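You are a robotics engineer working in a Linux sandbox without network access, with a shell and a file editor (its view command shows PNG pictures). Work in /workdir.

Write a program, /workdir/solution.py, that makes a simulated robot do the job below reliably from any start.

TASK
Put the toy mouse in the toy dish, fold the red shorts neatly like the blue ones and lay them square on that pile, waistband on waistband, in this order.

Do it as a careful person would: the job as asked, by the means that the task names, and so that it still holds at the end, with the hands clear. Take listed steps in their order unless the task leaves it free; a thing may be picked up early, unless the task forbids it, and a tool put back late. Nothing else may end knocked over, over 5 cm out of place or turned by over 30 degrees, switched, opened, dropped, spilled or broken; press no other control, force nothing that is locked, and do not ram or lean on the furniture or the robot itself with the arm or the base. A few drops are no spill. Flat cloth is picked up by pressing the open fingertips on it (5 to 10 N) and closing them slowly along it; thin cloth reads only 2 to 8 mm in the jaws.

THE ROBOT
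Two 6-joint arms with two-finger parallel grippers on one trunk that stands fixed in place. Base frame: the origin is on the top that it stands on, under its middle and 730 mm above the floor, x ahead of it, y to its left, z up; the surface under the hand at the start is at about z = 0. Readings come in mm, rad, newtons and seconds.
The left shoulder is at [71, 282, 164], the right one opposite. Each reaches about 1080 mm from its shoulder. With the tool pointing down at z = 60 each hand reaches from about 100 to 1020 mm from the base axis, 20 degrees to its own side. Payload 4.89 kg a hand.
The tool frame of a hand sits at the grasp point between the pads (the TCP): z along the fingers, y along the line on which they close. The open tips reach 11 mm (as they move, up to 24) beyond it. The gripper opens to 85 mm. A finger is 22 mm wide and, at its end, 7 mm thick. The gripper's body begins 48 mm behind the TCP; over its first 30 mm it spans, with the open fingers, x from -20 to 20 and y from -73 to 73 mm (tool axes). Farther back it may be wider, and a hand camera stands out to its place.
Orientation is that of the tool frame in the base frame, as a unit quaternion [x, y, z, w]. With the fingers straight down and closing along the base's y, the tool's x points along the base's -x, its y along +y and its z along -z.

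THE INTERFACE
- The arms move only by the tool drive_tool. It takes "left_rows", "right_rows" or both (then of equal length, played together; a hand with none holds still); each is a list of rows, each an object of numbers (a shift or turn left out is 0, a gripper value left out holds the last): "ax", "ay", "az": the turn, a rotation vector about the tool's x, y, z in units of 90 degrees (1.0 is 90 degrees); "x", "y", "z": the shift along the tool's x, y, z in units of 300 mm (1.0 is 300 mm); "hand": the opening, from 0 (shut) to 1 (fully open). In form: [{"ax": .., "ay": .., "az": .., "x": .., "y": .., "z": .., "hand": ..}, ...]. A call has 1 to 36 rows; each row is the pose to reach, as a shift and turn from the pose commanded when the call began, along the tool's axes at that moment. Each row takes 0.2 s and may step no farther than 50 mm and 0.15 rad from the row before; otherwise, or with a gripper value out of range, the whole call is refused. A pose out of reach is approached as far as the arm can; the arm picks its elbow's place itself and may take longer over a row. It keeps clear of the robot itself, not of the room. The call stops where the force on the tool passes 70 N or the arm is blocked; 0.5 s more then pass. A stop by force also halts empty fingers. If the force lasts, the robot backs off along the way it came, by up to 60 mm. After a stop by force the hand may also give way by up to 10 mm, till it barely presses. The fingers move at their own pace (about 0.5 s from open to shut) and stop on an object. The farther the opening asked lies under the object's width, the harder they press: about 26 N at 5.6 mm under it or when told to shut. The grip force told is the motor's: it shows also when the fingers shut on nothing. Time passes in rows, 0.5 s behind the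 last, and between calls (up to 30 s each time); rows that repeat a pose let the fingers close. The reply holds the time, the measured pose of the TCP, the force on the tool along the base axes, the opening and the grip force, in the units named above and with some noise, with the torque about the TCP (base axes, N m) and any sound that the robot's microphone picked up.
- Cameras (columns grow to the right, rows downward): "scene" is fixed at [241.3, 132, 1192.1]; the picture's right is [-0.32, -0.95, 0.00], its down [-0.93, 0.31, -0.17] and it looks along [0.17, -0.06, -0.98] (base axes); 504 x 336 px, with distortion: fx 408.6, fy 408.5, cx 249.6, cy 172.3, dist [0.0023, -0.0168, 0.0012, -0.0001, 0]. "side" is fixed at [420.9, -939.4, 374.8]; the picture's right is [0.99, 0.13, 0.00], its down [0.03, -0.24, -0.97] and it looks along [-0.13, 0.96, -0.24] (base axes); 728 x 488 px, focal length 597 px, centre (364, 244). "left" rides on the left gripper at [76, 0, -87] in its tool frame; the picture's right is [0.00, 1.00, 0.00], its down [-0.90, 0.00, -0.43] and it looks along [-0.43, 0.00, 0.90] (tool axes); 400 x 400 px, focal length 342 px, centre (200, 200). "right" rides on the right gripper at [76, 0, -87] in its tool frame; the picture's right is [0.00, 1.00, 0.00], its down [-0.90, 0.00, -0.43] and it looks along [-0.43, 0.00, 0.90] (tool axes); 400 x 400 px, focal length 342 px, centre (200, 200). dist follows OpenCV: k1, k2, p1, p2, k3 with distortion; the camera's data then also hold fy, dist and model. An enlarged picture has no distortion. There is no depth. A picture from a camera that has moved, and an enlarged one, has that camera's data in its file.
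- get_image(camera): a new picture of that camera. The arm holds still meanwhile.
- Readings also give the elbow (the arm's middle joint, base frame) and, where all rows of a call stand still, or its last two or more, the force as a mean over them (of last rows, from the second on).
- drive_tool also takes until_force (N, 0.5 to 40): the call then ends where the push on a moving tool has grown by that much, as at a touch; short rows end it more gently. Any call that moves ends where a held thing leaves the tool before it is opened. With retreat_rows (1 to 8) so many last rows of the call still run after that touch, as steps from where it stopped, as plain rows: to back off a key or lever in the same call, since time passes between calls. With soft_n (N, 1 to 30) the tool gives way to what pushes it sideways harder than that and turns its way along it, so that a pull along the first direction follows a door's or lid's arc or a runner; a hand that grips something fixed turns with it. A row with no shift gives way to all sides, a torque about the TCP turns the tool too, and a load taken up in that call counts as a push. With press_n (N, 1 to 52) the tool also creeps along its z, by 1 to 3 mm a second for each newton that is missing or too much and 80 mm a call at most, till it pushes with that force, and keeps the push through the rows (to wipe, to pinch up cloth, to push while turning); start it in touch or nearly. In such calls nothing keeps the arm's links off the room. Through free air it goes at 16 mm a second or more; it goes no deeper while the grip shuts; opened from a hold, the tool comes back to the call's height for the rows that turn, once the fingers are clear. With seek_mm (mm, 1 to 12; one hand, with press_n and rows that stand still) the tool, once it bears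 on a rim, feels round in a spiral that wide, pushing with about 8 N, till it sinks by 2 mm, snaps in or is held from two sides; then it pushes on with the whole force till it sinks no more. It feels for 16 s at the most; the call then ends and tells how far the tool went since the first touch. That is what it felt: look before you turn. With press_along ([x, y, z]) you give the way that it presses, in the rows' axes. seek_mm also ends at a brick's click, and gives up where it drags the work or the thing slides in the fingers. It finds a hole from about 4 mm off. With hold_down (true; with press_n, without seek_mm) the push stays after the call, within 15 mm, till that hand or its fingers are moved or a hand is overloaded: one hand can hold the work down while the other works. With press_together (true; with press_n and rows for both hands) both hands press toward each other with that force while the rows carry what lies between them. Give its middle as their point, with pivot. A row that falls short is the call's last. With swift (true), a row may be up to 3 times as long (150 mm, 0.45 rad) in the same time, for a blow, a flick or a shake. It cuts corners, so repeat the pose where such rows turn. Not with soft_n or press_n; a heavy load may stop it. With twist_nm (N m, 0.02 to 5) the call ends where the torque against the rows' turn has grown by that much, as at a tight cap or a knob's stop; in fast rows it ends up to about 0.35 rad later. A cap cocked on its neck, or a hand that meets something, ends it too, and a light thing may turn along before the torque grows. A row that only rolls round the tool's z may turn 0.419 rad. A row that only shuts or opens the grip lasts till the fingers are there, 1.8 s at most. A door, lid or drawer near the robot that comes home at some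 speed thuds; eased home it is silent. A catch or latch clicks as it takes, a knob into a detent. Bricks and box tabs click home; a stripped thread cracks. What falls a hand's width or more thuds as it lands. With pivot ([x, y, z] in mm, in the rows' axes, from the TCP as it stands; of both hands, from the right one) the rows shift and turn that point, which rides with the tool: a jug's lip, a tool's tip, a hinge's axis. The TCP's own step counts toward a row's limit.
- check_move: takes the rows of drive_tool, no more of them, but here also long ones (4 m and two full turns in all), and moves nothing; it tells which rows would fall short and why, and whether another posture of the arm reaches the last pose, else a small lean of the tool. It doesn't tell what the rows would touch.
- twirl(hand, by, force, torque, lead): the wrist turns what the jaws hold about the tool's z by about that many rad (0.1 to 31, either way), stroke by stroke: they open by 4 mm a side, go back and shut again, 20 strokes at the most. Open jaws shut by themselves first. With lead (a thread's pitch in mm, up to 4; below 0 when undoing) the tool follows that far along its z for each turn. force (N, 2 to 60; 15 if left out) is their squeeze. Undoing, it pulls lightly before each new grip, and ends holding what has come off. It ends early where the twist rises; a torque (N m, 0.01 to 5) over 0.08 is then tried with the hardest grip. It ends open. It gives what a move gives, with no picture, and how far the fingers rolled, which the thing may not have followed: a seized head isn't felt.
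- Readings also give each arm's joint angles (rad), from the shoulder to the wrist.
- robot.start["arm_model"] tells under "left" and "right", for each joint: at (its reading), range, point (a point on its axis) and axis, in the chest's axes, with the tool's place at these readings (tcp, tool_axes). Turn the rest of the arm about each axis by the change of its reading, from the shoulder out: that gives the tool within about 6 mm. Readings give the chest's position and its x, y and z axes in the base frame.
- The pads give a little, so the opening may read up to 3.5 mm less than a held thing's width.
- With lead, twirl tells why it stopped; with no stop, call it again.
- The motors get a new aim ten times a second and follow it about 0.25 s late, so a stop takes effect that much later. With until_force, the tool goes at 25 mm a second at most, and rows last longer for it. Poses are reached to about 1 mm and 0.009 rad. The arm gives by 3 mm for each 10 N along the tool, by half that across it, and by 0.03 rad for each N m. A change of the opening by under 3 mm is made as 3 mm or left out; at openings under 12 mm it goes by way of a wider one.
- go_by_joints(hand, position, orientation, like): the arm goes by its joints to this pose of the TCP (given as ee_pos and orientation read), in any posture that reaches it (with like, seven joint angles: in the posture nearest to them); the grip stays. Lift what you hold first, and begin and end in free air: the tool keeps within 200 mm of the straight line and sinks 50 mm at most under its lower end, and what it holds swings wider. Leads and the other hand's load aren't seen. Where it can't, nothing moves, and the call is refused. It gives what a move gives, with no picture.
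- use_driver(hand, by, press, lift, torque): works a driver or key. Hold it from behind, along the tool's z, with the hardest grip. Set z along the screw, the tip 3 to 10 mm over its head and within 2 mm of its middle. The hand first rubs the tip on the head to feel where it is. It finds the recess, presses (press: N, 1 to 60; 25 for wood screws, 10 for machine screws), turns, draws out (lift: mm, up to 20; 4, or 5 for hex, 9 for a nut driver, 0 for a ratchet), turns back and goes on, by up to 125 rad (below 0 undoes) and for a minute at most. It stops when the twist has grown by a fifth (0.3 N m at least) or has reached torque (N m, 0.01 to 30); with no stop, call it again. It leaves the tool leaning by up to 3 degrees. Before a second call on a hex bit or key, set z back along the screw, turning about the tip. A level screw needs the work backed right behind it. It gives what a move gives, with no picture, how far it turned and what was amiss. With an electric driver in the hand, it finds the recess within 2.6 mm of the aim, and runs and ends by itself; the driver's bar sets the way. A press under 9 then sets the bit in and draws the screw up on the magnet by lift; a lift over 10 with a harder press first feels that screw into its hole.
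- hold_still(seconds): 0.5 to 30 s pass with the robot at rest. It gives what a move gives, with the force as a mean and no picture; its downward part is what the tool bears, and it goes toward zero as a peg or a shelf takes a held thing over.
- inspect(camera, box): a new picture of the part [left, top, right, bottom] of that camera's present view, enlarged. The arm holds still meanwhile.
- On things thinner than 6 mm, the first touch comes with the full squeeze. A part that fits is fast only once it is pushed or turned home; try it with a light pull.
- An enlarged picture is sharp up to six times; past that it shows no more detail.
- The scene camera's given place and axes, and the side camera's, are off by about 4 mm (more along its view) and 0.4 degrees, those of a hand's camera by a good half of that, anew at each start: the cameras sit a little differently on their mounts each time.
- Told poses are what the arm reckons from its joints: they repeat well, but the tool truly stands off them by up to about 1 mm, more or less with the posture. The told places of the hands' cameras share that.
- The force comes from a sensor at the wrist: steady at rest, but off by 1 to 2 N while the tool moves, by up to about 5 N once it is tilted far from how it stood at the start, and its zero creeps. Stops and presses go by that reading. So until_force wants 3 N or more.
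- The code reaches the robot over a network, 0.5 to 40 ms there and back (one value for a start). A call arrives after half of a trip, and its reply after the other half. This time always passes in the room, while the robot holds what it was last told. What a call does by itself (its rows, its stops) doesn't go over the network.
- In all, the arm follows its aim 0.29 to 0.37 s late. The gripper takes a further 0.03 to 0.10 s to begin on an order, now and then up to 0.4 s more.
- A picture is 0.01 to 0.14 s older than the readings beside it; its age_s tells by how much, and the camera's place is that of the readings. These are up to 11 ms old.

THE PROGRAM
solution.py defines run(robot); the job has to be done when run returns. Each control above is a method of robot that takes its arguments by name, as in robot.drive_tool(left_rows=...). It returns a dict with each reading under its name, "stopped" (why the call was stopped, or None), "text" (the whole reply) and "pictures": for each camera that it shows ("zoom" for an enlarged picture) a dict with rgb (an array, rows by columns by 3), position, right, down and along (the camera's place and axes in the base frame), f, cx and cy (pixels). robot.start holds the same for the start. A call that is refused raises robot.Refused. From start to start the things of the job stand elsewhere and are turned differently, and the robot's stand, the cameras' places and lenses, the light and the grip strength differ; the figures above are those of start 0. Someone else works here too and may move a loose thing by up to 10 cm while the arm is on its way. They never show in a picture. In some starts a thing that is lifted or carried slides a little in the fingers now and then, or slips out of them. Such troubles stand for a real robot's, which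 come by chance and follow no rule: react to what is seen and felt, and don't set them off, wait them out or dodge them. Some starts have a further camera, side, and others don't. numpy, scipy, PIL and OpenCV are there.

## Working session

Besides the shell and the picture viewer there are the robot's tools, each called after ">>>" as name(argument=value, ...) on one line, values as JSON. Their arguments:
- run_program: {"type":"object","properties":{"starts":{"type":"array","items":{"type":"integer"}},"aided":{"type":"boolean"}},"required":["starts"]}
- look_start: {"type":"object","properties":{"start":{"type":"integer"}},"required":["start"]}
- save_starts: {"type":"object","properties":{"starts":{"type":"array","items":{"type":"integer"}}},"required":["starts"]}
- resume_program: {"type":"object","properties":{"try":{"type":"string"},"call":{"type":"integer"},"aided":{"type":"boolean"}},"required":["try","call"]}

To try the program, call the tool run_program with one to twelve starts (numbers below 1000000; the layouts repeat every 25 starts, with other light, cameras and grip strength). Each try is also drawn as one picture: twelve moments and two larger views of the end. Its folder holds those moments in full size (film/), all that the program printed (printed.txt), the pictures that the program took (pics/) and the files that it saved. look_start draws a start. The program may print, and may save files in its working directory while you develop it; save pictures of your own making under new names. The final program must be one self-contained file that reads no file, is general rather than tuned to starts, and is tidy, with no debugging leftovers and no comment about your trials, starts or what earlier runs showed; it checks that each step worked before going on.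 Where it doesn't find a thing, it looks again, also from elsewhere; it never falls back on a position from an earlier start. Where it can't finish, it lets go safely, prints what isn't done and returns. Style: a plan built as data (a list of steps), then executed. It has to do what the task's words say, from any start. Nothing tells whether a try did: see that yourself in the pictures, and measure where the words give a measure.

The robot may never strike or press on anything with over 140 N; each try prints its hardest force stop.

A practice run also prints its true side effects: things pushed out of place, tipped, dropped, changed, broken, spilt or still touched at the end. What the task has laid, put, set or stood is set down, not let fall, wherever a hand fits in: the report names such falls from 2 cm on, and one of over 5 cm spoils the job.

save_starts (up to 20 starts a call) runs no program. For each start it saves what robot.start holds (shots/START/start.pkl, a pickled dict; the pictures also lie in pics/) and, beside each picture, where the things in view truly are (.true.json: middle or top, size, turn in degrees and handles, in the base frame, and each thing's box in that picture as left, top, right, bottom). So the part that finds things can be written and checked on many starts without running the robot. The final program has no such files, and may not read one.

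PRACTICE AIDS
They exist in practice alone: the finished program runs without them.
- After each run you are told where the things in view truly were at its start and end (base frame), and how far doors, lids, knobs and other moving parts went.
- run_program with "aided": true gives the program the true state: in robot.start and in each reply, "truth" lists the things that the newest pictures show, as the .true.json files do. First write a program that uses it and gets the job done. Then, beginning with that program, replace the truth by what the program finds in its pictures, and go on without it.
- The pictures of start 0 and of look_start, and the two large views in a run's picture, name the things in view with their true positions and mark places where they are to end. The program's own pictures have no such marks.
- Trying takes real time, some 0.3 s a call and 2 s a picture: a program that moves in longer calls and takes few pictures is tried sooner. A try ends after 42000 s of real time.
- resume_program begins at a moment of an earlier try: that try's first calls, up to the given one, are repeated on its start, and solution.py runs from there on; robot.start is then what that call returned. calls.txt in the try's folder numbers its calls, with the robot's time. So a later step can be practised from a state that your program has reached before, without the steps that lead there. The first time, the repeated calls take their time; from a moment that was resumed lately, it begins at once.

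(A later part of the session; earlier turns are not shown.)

```bash
cd /workdir && sed -n 371,730p src/e_job.py
```

```text
        return frame, self.pincher.hang_and_lay(frame, lay, self.surface)

    def top_grip(self, spot, yaw, **more):
        return Grip(spot, self.surface(spot, 25), yaw, **more)

    def draw(self, grip, way, **letting_go):
        """Pinch cloth with the hand that is better placed, take it through the way and let it go."""
        hand, path = best_hand(grip, way)
        self.pincher.take({hand: grip}, path, self.glance)
        self.pincher.carry(path, 2, 2 + len(way), [hand])
        self.pincher.release([hand], **letting_go)

    def pinchable(self, places):
        """The spots nearest to these places where the cloth can be pinched from above."""
        inner = cv2.erode(np.uint8(self.view.filled(self.outline)), cv2.getStructuringElement(cv2.MORPH_ELLIPSE, (33, 33)))
        points = self.view.ground[inner > 0]
        level = np.abs(depth_in(self.pile.world(FOLDED), points) + 5) > 40
        points = points[level & (depth_in(self.dish, points) < -60) & (depth_in(self.table, points) > 10)]
        return [points[np.argmin(length(points - place))] for place in places]

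    def fetch(self, frame):
        """Take the shorts to a free place with one hand."""
        spot, = self.pinchable([middle(self.outline)])
        end = frame.world((-200, 0))
        start = end + 250 * unit(spot - end)
        self.draw(self.top_grip(spot, frame.yaw), [pose(place, z, frame.yaw) for place, z in
                                                   ((spot, 600), (start, 600), (start, 330), (end, 60))])
        self.state, self.waist_toward, self.last_seen[SHORTS] = State.LOOSE, None, end

    def one_corner_shows(self):
        return self.state is State.HEAPED and len(self.corners) == 1

    def uncover(self):
        """Lift what lies on the far end of the waistband, and lay it away from it."""
        corner, = self.corners
        tip = farthest(self.outline, bearing(corner.edge + 0.3 * corner.inward))
        into = bearing(middle(self.outline) - tip)
        spot = tip + 28 * heading(into)
        self.draw(self.top_grip(spot, into + 90),
                  [pose(spot + along * corner.edge + away * corner.inward, z, into + 90) for along, away, z in UNCOVERING])

    def shake_out(self):
        """Lay the shorts out by the top layer at two far points: the ends of the legs if they show, else what trailed last."""
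        legs, pairs = leg_tips(self.outline), []
        trailing = [(200 + abs(turn), [farthest(self.outline, self.pile.yaw + 180 + turn + side) for side in (48, -48)])
                    for turn in (0, 35, -35, 70, -70, 120, -120, 180)]
        for penalty, tips in ([(0, legs)] if legs else []) + trailing:
            first, second = self.pinchable(tips)
            if length(first - second) > 150:
                yaw = bearing(first - second) + 90
                pairs.append((penalty, [self.top_grip(spot, yaw, opening=TOP_LAYER_OPENING) for spot in (first, second)]))
        frame, _ = self.lay_out(pairs, SHAKING)
        if legs:
            self.waist_toward = frame.yaw + 180

    def waist_shows(self):
        return len(self.corners) == 2

    def spread(self):
        """The waist corners are pinched across the band, or on the slant where the arms need it."""
        pairs = [((25 if self.state is State.HEAPED else 250) * sum(skews),
                  [self.top_grip(c.point + 13 * c.edge + 17 * c.inward, bearing(c.inward + skew * c.edge))
                   for c, skew in zip(self.corners, skews)]) for skews in itertools.product((0.0, 1.7), repeat=2)]
        _, span = self.lay_out(pairs, SPREADING)
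        if span > SPREADING.taut - 7:
            self.state = State.SPREAD

    def lie_spread(self):
        if self.state is not State.SPREAD or not self.marks or self.marks.gap > 14:
            return False
        hems = self.marks.hems
        return (np.abs(hems[:, 0] + 450).max() < 50 and hems[0, 1] - hems[1, 1] < 150
                and self.draping_miss(self.marks.frame) <= MAX_MISS)

    # ------------------------------------------------------------------------ leg on leg

    def close_legs(self):
        """Draw one leg's inner hem up to the other's, so that one hand can gather both."""
        frame, hems = self.marks.frame, self.marks.hems
        moved = int(hems[1, 0] > hems[0, 0])
        outward = frame.yaw + (90 if moved == 0 else -90)
        point = frame.world(hems[moved] + (22, 0))
        grip = edge_grip(point, self.surface(point, 10), outward, 28.0)
        goal = grip.spot + (hems[1 - moved] - hems[moved]) @ frame.axes + LEG_GAP * heading(outward)
        self.draw(grip, [pose(goal, self.surface(goal, 20) + z, outward) for z in (25, 8)])

    def legs_lie_close(self):
        return self.lie_spread() and self.marks.hems[0, 1] - self.marks.hems[1, 1] < 42

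    def hem_frame(self, shift, repeats=0):
        """The frame for draping; each repeated pinch gathers more waistband, which then falls out past the hand."""
        return Frame(self.pile.world(np.add(HEM_SPOT, shift)), self.pile.yaw + (-4.0, -2.0, -0.5)[repeats])

    def centre_grips(self, hems, neck, gap=20.0):
        """Grips on the centre line of spread shorts: the left hand gathers both inner hems, the right the waistband."""
        up = unit(neck - hems)
        return {"left": self.top_grip(hems + 25 * up, bearing(up) + 90, opening=min(gap + 50, 85.0), reads=(2.6, 24.0)),
                "right": self.top_grip(neck - 12 * up, bearing(up) + 90, opening=NECK_OPENING, reads=(4.8, 7.3), deeper=-10 * up)}

    def draping_plan(self, grips):
        """The path for grips on the centre line, and the setback that it needs."""
        for setback in SETBACKS:
            frame = self.hem_frame((0, -setback))
            if length(frame.world((DRAPING.course[0][0], -DRAPING.taut)) - BASE["right"]) < FULL_REACH:
                break
        return hanging_path(grips, frame, DRAPING, self.surface), setback

    def draping_miss(self, frame):
        """By how much reach or clearance would be missed in draping shorts that lie spread in this frame."""
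        return self.draping_plan(self.centre_grips(frame.world((-450, 0)), frame.origin))[0].miss

    def drape_by(self, grips, inset=(0.0, 0.0)):
        """Lift the shorts by their centre line, so that they hang leg on leg, and draw them across the pile."""
        self.check_pile()
        path, setback = self.draping_plan(grips)
        repeats = self.pincher.take(grips, path, self.glance)
        self.state = State.LOOSE
        if self.arms.opening("right") < 3.9 or not self.pincher.holds("left", grips["left"].reads):
            raise Trouble("a layer was left out of the pinch")
        self.last_seen[SHORTS] = self.pile.world((150, -50))
        frame = self.hem_frame(-np.add(inset, (0, setback)), repeats["right"])
        self.pincher.hang_and_lay(frame, DRAPING, self.surface)
        self.state = State.HALVED

    def drape(self):
        frame, hems = self.marks.frame, self.marks.hems
        self.drape_by(self.centre_grips(frame.world((hems[:, 0].max(), hems[:, 1].mean())), frame.world((0, NECK_SHIFT)),
                                        hems[0, 1] - hems[1, 1]))
        self.pile_before = self.pile

    def centre_line(self):
        """The ends of the centre fold of shorts that lie leg on leg: at the hems, and at the waistband."""
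        return [farthest(self.outline, self.pile.yaw + turn) for turn in (135, -135)]

    def may_drape_anew(self):
        """Whether the whole centre fold shows, and pinching on the pile has not begun to shift that."""
        hems, neck = self.centre_line()
        return (self.state in (State.HALVED, State.RUFFLED) and 400 < length(hems - neck) < 500
                and length(self.pile.world(FOLDED) - self.pile_before.world(FOLDED)).mean() < 20)

    def drape_anew(self):
        hems, neck = self.centre_line()
        line, grips = Frame(neck, bearing(hems - neck) - 90), {}
        for hand, along, bite, least in (("left", length(hems - neck) - 25, 40.0, 3.2), ("right", 14.0, 30.0, 3.9)):
            point = farthest(self.outline[np.abs(line.local(self.outline)[:, 1] - along) < 6], line.yaw + 180)
            grips[hand] = edge_grip(point, self.surface(point, 10), line.yaw, bite, (least, 24.0))
        self.drape_by(grips, inset=(12.0, 8.0))
        self.check_pile()

    def shortfall(self):
        """The way from the legs to their place in the pile's axes, or None unless the shorts lie smoothly leg on leg."""
        found = match(HALVED, self.pile.local(self.outline), [0.0])
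        return LEGS_SPOT - found.frame.world((150, 350)) if found.outward < 26 and found.inward < 34 else None

    def lie_in_line(self):
        way = self.shortfall() if self.state is State.HALVED else None
        return way is not None and way[1] > -32 and abs(way[0]) < 21 + 0.2 * max(way[1], 0)

    def draw_legs_up(self):
        """Take both hems by their middle and draw the shorts along until the legs lie in their place."""
        way = self.shortfall()
        local = self.pile.local(self.outline)
        point = self.pile.world(farthest(local[np.abs(local[:, 0] + way[0] - LEGS_SPOT[0]) < 8], 90.0))
        grip = edge_grip(point, self.surface(point, 10), self.pile.yaw - 90, 56.0)
        ends = np.array([grip.closed()[:2], point + (way - (0, 26)) @ self.pile.axes])
        self.draw(grip, [pose((0.8, 0.2) @ ends, PILE_HEIGHT + 25, grip.yaw), pose(ends[1], PILE_HEIGHT + 12, grip.yaw)],
                  away=20 * self.pile.axes[1])

    def legs_lie_on_pile(self):
        return self.lie_in_line() and self.shortfall()[1] < 25

    # ------------------------------------------------------------------------ the waist over the legs

    def band_frame(self):
        """The frame of the doubled waistband's edge, from the centre fold to the side seams."""
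        corners = [farthest(self.outline, self.pile.yaw + turn) for turn in (-135, -55)]
        return Frame(corners[0], bearing(corners[1] - corners[0]))

    def waist_grips(self):
        """Grips on the ends of the doubled waistband: the left hand at the centre fold, the right at the side seams."""
        band, grips = self.band_frame(), {}
        for hand, side, level, bite, reads in (("left", 1, 20.0, 30.0, HOLDING), ("right", -1, 33.0, 50.0, (4.2, 24.0))):
            point = farthest(self.outline[np.abs(band.local(self.outline)[:, 1] - level) < 6], band.yaw + 90 + 90 * side)
            grips[hand] = edge_grip(point, self.surface(point, 10), band.yaw + 90 - 80 * side, bite, reads)
        return grips

    def turning(self, holding):
        """Ways from the hands' poses that take the waistband over the legs; the hands turn outward as it does."""
        span, ways = length(holding["left"][:2] - holding["right"][:2]), {}
        for hand, side, across in (("left", 1, NECK_SPOT[0]), ("right", -1, NECK_SPOT[0] + span)):
            across = self.pile.local(holding[hand][:2])[0], across
            ways[hand] = [pose(self.pile.world((np.interp(w, (-250, 100), across) + side * slack / 2, w)), z,
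                               holding[hand][3] + side * np.interp(w, (-250, 100), (0, 140))) for w, z, slack in TURNING]
        return ways

    def last_stroke(self, here):
        """Ways in which the left hand draws the waistband on to its place while the right one withdraws."""
        return {"left": [pose(self.pile.world(np.add(NECK_SPOT, (0, w))), z, here["left"][3]) for w, z in ((-45, 68), (0, 48))],
                "right": [pose(here["right"][:2] - 60 * self.pile.axes[1], here["right"][2] + 60, here["right"][3])] * 2}

    def turn_waist(self):
        grips = self.waist_grips()
        ways = self.turning({hand: grip.closed() for hand, grip in grips.items()})
        stroke = self.last_stroke({hand: ways[hand][-1] for hand in HANDS})
        path = carry_path(grips, {hand: ways[hand] + stroke[hand] for hand in HANDS})
        if path.miss < MAX_MISS - 4:
            self.turn_by_the_ends(grips, path)
        else:
            self.turn_by_the_middle()
        self.last_seen[SHORTS] = self.pile.world(middle(FOLDED))
        self.press_fold()

    def turn_by_the_ends(self, grips, path):
        self.pincher.take(grips, path, self.glance)
        path = self.arms.clear_path(self.turning(self.arms.aim))
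        for first, last in ((0, 2), (2, 4)):
            self.pincher.carry(path, first, last, HANDS, step=35.0)
        self.pincher.release(["right"], (25.0, -30.0) @ self.pile.axes)
        self.arms.move(self.last_stroke(self.arms.aim), step=30.0)
        self.pincher.release(["left"])

    def turn_by_the_middle(self):
        """With one hand, where the other does not reach; only a wide, level pinch takes all the layers there."""
        pile, band = self.pile, self.band_frame()
        point = farthest(self.outline[np.abs(band.local(self.outline)[:, 0] - 92) < 4], band.yaw - 90)
        grip = edge_grip(point, self.surface(point, 10), band.yaw + 90, 70.0, (5.0, 24.0))._replace(slant=3.0, drift=0.3)
        begin, end = (pile.local(grip.closed()[:2])[0], grip.yaw), (100.0, grip.yaw + wrap(pile.yaw - band.yaw))
        way = []
        for along, z in TURNING_ALONE:
            across, yaw = (np.interp(along, (-250, 100), pair) for pair in zip(begin, end))
            way.append(pose(pile.world((across, along)), z, yaw))
        self.draw(grip, way, away=20 * pile.axes[1], opening=40.0, stroke=60 * pile.axes[1])

    def press_fold(self):
        """Press the cross fold and the waistband flat, lightly and with open fingertips."""
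        arms = self.arms
        spots = [pose(self.pile.world(spot), PILE_HEIGHT - 7, self.pile.yaw) for spot in FOLD_SPOTS]
        hand, path = best_hand(Grip(spots[0][:2], PILE_HEIGHT, self.pile.yaw), spots)
        arms.travel(dict(zip(HANDS, path.keys[0])), {hand: 60.0})
        for down in self.pincher.counted(path.keys[3:])[:, HANDS.index(hand)]:
            arms.move({hand: [raised(arms.aim[hand], max(down[2] + 62 - arms.aim[hand][2], 0)), raised(down, 62), raised(down, 37)]})
            arms.move({hand: [down]}, step=8.0, until_force=8.0)
        arms.move({hand: [raised(arms.aim[hand], 70)]})

    def lie_folded(self):
        local = self.pile.local(self.outline)
        beyond = (np.array([local.min(0), local.max(0)]) - PILE_BOX) * [[-1], [1]]
        return (beyond.max() < 20 and beyond.min() > -25 and match(FOLDED, local, [0.0]).inward < 30
                and creased_share(self.view, self.pile.world(PANEL)) < 0.07)

    def waist_lies_turned(self):
        neck, fold = self.pile.local(self.centre_line())
        return self.state is State.HALVED and neck[1] > 225 and fold[1] > -70

    def turn_waist_back(self):
        """Take the waistband by the end of its centre fold, and lay it back beside the pile."""
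        neck = self.pile.local(self.centre_line()[0])
        local = self.pile.local(self.outline)
        point = self.pile.world(farthest(local[np.abs(local[:, 0] - neck[0] - 24) < 6], 90.0))
        grip = edge_grip(point, PILE_HEIGHT, self.pile.yaw - 90, 30.0)
        self.draw(grip, [pose(self.pile.world((across, along)), z, grip.yaw) for across, along, z in TURNING_BACK])
        self.state = State.RUFFLED


# ---------------------------------------------------------------------------- the plan

class Step(NamedTuple):
    words: str
    act: Callable
    worked: Callable  # whether the latest look shows its result
    tries: int


class Remedy(NamedTuple):
    """A short way back to the steps, for when none of their results shows."""
    words: str
    act: Callable
    suits: Callable  # whether the latest look calls for it
    tries: int


class Task(NamedTuple):
    words: str
    look: Callable
    steps: list
    remedies: list


CARRY_MOUSE = Step("carry the mouse to the dish", Job.move_mouse, Job.mouse_is_in_dish, 6)
FOLDING = [
    Step("bring both waist corners into view", Job.shake_out, Job.waist_shows, 12),
    Step("spread the shorts by their waistband", Job.spread, Job.lie_spread, 9),
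    Step("draw the legs together", Job.close_legs, Job.legs_lie_close, 8),
    Step("lay the shorts leg on leg in line with the pile", Job.drape, Job.lie_in_line, 6),
    Step("draw the legs up onto the pile", Job.draw_legs_up, Job.legs_lie_on_pile, 6),
    Step("turn the waist over onto the legs", Job.turn_waist, Job.lie_folded, 5),
]
FOLDING_REMEDIES = [
    Remedy("uncover the second waist corner", Job.uncover, Job.one_corner_shows, 2),
    Remedy("turn the waist back", Job.turn_waist_back, Job.waist_lies_turned, 3),
    Remedy("lay the shorts leg on leg again", Job.drape_anew, Job.may_drape_anew, 3),
]
PLAN = [
    Task("put the toy mouse in the toy dish", Job.look_at_mouse, [CARRY_MOUSE], []),
    Task("fold the red shorts onto the pile", Job.look_at_shorts, FOLDING, FOLDING_REMEDIES),
    Task("check that the mouse has stayed in the dish", Job.look_at_mouse, [CARRY_MOUSE], []),
]
MISHAPS = (Trouble, ValueError, IndexError, ZeroDivisionError, cv2.error)  # odd outlines may leave nothing to measure


def next_step(job, task, tried):
    """Look, and give the step after the last one whose result shows; None if that is the task's last."""
    task.look(job)
    following = None
    for step in reversed(task.steps):
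        if step.worked(job):
            return following
        following = step
    return next((remedy for remedy in task.remedies if tried.count(remedy) < remedy.tries and remedy.suits(job)), following)


def carry_out(job, task):
    """Take the step that the table calls for until the task is done; it is not begun anew once its last step is spent."""
    tried = []
    while step := next_step(job, task, tried):
        for needed in (step, task.steps[-1]):
            if tried.count(needed) == needed.tries:
                raise Trouble("it did not work to " + needed.words)
        tried.append(step)
        try:
            step.act(job)
        except MISHAPS as mishap:
            print("Could not %s: %s." % (step.words, mishap))
            job.pincher.put_back()


def run(robot):
    job, left = Job(robot), list(PLAN)
    try:
        job.survey()
        while left:
            carry_out(job, left[0])
            left.pop(0)
    except MISHAPS as mishap:
        print("Stopped: %s." % mishap)
    for task in left:
        print("Not done: %s." % task.words)
    try:
        job.arms.travel({hand: Arms.rest(hand) for hand in HANDS})
    except Trouble as trouble:
        print("The hands are not back at rest: %s." % trouble)
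```

```bash
cd /workdir && cp -r src bak/src_070b && cat src/[a-y]_*.py > /tmp/before.py && awk 'length>120 {print FILENAME":"FNR": "$0}' src/*.py; cat dev/ed.py
```

```text
src/a_motion.py:244:     return Path(np.stack([[here[hand]] + list(ways.get(hand, [here[hand]] * count)) for hand in HANDS], 1), underway=True)
src/a_motion.py:314:             passed = np.stack([np.broadcast_to(rows.get(hand, self.aim[hand]), (count, 6)) for hand in HANDS], 1)[first:first + 36]
src/a_motion.py:367:         """Take the hands to their goals through free air: together if they can, else in turn or by way of their rests."""
src/a_motion.py:370:         routes = [[goals], apart, apart[::-1], [rests[0], goals], [rests[1], goals], rests + apart, rests[::-1] + apart[::-1]]
src/a_motion.py:374:                 paths.append(path_from(here, {hand: self.sweep(hand, here[hand], goal, bend) for hand, goal in leg.items()}))
src/a_motion.py:379:                 return self.follow(np.concatenate([paths[0].poses] + [path.poses[1:] for path in paths[1:]]), openings, step)
src/b_eyes.py:56:         rgb = np.where(picture["rgb"] < 250, rgb, np.maximum(rgb, WOOD * rgb[..., 1:2]))  # overexposed: at least as on wood
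src/b_eyes.py:128:         hue, self.saturation, self.value = cv2.split(cv2.cvtColor(cv2.GaussianBlur(self.rgb, (0, 0), 0.7), cv2.COLOR_RGB2HSV))
src/b_eyes.py:151:         return self.seen & (self.hue > hues[0]) & (self.hue < hues[1]) & (self.saturation > saturation) & (self.value > 0.06)
src/b_eyes.py:187:         unseen = cv2.dilate(np.pad(~self.seen, 1, constant_values=True).astype(np.uint8), np.ones((7, 7), np.uint8))[1:-1, 1:-1]
src/c_finding.py:11: SPREAD = np.array([(15, -186), (15, 186), (-115, 236), (-251, 256), (-447, 256), (-447, -256), (-251, -256), (-115, -236)], float)
src/c_finding.py:64:     """How a pattern lies best on an outline: its frame, their mean distance, and how far the outline strays out and in."""
src/c_finding.py:134:     wood = cv2.morphologyEx(wood.astype(np.uint8), cv2.MORPH_OPEN, np.ones((3, 3), np.uint8), iterations=int(12 / view.grain))
src/c_finding.py:145:     """How plainly the waistband's seam shows beside a corner: as a thin dark line in even cloth, parallel to the edge."""
src/c_finding.py:153:             uneven = np.abs(rows[:, :k - 5] - np.median(rows[:, :k - 5])).mean() + abs(profile[k - 7] - profile[k + 7]) / 2
src/c_finding.py:166:     """Up to two waist corners that face each other: right angles of the outline with the band's seam across one side."""
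src/c_finding.py:186:     """The ends of the outline's edge toward yaw as waist corners, the left one first; none unless its length suits the band."""
src/c_finding.py:211:     """The marks of the shorts with this outline, or None if they do not lie spread with the waist roughly toward yaw."""
src/d_handling.py:25:     return Grip(point + heading(inward) * (bite - 14) / 2, height, inward, bite + 14, 12.0, 0.4, reads, 8 * heading(inward))
src/d_handling.py:35:     """The best path down to the grips (keys 0 and 1), up (key 2) and on through the ways; the jaws may face either way."""
src/d_handling.py:41:             keys[hand] = np.array([raised(down, 110), down, raised(down, 25)] + list(ways[hand])) + [0, 0, 0, flip, 0, 0]
src/d_handling.py:106:         self.arms.follow(path.poses[:path.marks[1] + 1], {hand: grip.opening for hand, grip in grips.items()}, step=36.0)
src/d_handling.py:117:             return touching(posed[hand], opening) - touching(posed[hand], wide[hand]) + drifted(hand, wide[hand] - opening)
src/d_handling.py:130:         arms.play({hand: [raised(arms.aim[hand] + drifted(hand, shut), z) for shut, z in ((5, 2.5), (10, 5), (15, 9), (20, 25))]
src/d_handling.py:153:             arms.move({"left": [loosened(arms.aim["left"] + by * apart)], "right": [loosened(arms.aim["right"] - by * apart)]},
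src/d_handling.py:233:     detour = np.clip(length((goal - centre)[:2]) - 400, 0, 300) * np.array([0.6, 0.0, 0.25])  # round the bases, over the dish
src/d_handling.py:237:             ways[hand].insert(0, pose(at[:2] + side * span * heading(bearing(line) + s * turn), at[2], hanging[hand][3] + s * turn))
src/e_job.py:73:         """The table with the wood that the view shows; its colour is taken round the spot, on the known part if possible."""
src/e_job.py:117:             self.table = hull(np.vstack([self.table, heap, table_points(view, length(view.ground - middle(heap)) < 260)]))
src/e_job.py:178:         for seen in (picture, self.eyes.look(spot + 150 * unit(picture["position"][:2] - middle(self.dish)), MOUSE.look_from)):
src/e_job.py:185:         self.perch = np.clip(dot(second - first, first_slope - second_slope) / length(first_slope - second_slope) ** 2, 0, 130)
src/e_job.py:189:         """The hand, and its poses at the mouse and in the goal's frame; it leans the same way in both, as little as it can."""
src/e_job.py:193:             for flip, pitch, slant, turn in itertools.product((0, 180), (0, -12, 12, -24, 24, -36, 36, -48, 48), (0, -12, 12),
src/e_job.py:221:         room = [depth_in(self.table, spots)] + [-depth_in(taken, spots) for taken in (self.dish, self.outline, self.pile.world(FOLDED))]
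src/e_job.py:328:                     + 5 * overlap(np.vstack([self.dish, self.clutter]), 35) + 2 * overlap(posts, 140) + 5 * overlap(posts, 120)
src/e_job.py:331:             for hand, spots in (("left", necks + axes.world((-430, 0))), ("right", necks)):  # where they are taken up again
src/e_job.py:347:         """Grips, path and place for laying the shorts out such that they can be taken up again, and the worst miss in that.
src/e_job.py:361:         """Take the shorts up with both hands, let them hang and lay them out on free table; gives that place and the span."""
src/e_job.py:385:         inner = cv2.erode(np.uint8(self.view.filled(self.outline)), cv2.getStructuringElement(cv2.MORPH_ELLIPSE, (33, 33)))
src/e_job.py:410:                   [pose(spot + along * corner.edge + away * corner.inward, z, into + 90) for along, away, z in UNCOVERING])
src/e_job.py:413:         """Lay the shorts out by the top layer at two far points: the ends of the legs if they show, else what trailed last."""
src/e_job.py:421:                 pairs.append((penalty, [self.top_grip(spot, yaw, opening=TOP_LAYER_OPENING) for spot in (first, second)]))
src/e_job.py:468:                 "right": self.top_grip(neck - 12 * up, bearing(up) + 90, opening=NECK_OPENING, reads=(4.8, 7.3), deeper=-10 * up)}
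src/e_job.py:497:         self.drape_by(self.centre_grips(frame.world((hems[:, 0].max(), hems[:, 1].mean())), frame.world((0, NECK_SHIFT)),
src/e_job.py:521:         """The way from the legs to their place in the pile's axes, or None unless the shorts lie smoothly leg on leg."""
src/e_job.py:536:         self.draw(grip, [pose((0.8, 0.2) @ ends, PILE_HEIGHT + 25, grip.yaw), pose(ends[1], PILE_HEIGHT + 12, grip.yaw)],
src/e_job.py:552:         for hand, side, level, bite, reads in (("left", 1, 20.0, 30.0, HOLDING), ("right", -1, 33.0, 50.0, (4.2, 24.0))):
src/e_job.py:553:             point = farthest(self.outline[np.abs(band.local(self.outline)[:, 1] - level) < 6], band.yaw + 90 + 90 * side)
src/e_job.py:563:                                holding[hand][3] + side * np.interp(w, (-250, 100), (0, 140))) for w, z, slack in TURNING]
src/e_job.py:568:         return {"left": [pose(self.pile.world(np.add(NECK_SPOT, (0, w))), z, here["left"][3]) for w, z in ((-45, 68), (0, 48))],
src/e_job.py:569:                 "right": [pose(here["right"][:2] - 60 * self.pile.axes[1], here["right"][2] + 60, here["right"][3])] * 2}
src/e_job.py:596:         grip = edge_grip(point, self.surface(point, 10), band.yaw + 90, 70.0, (5.0, 24.0))._replace(slant=3.0, drift=0.3)
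src/e_job.py:611:             arms.move({hand: [raised(arms.aim[hand], max(down[2] + 62 - arms.aim[hand][2], 0)), raised(down, 62), raised(down, 37)]})
src/e_job.py:689:     return next((remedy for remedy in task.remedies if tried.count(remedy) < remedy.tries and remedy.suits(job)), following)
src/e_job.py:693:     """Take the step that the table calls for until the task is done; it is not begun anew once its last step is spent."""
def sub(f,*pairs):
    s=open(f).read()
    for a,b in zip(pairs[::2],pairs[1::2]):
        assert s.count(a)==1,(f,a,s.count(a)); s=s.replace(a,b)
    open(f,'w').write(s)
def cut(f,a,b,new):
    s=open(f).read(); i=s.index(a); k=s.index(b,i) if b else len(s); open(f,'w').write(s[:i]+new+s[k:])
```

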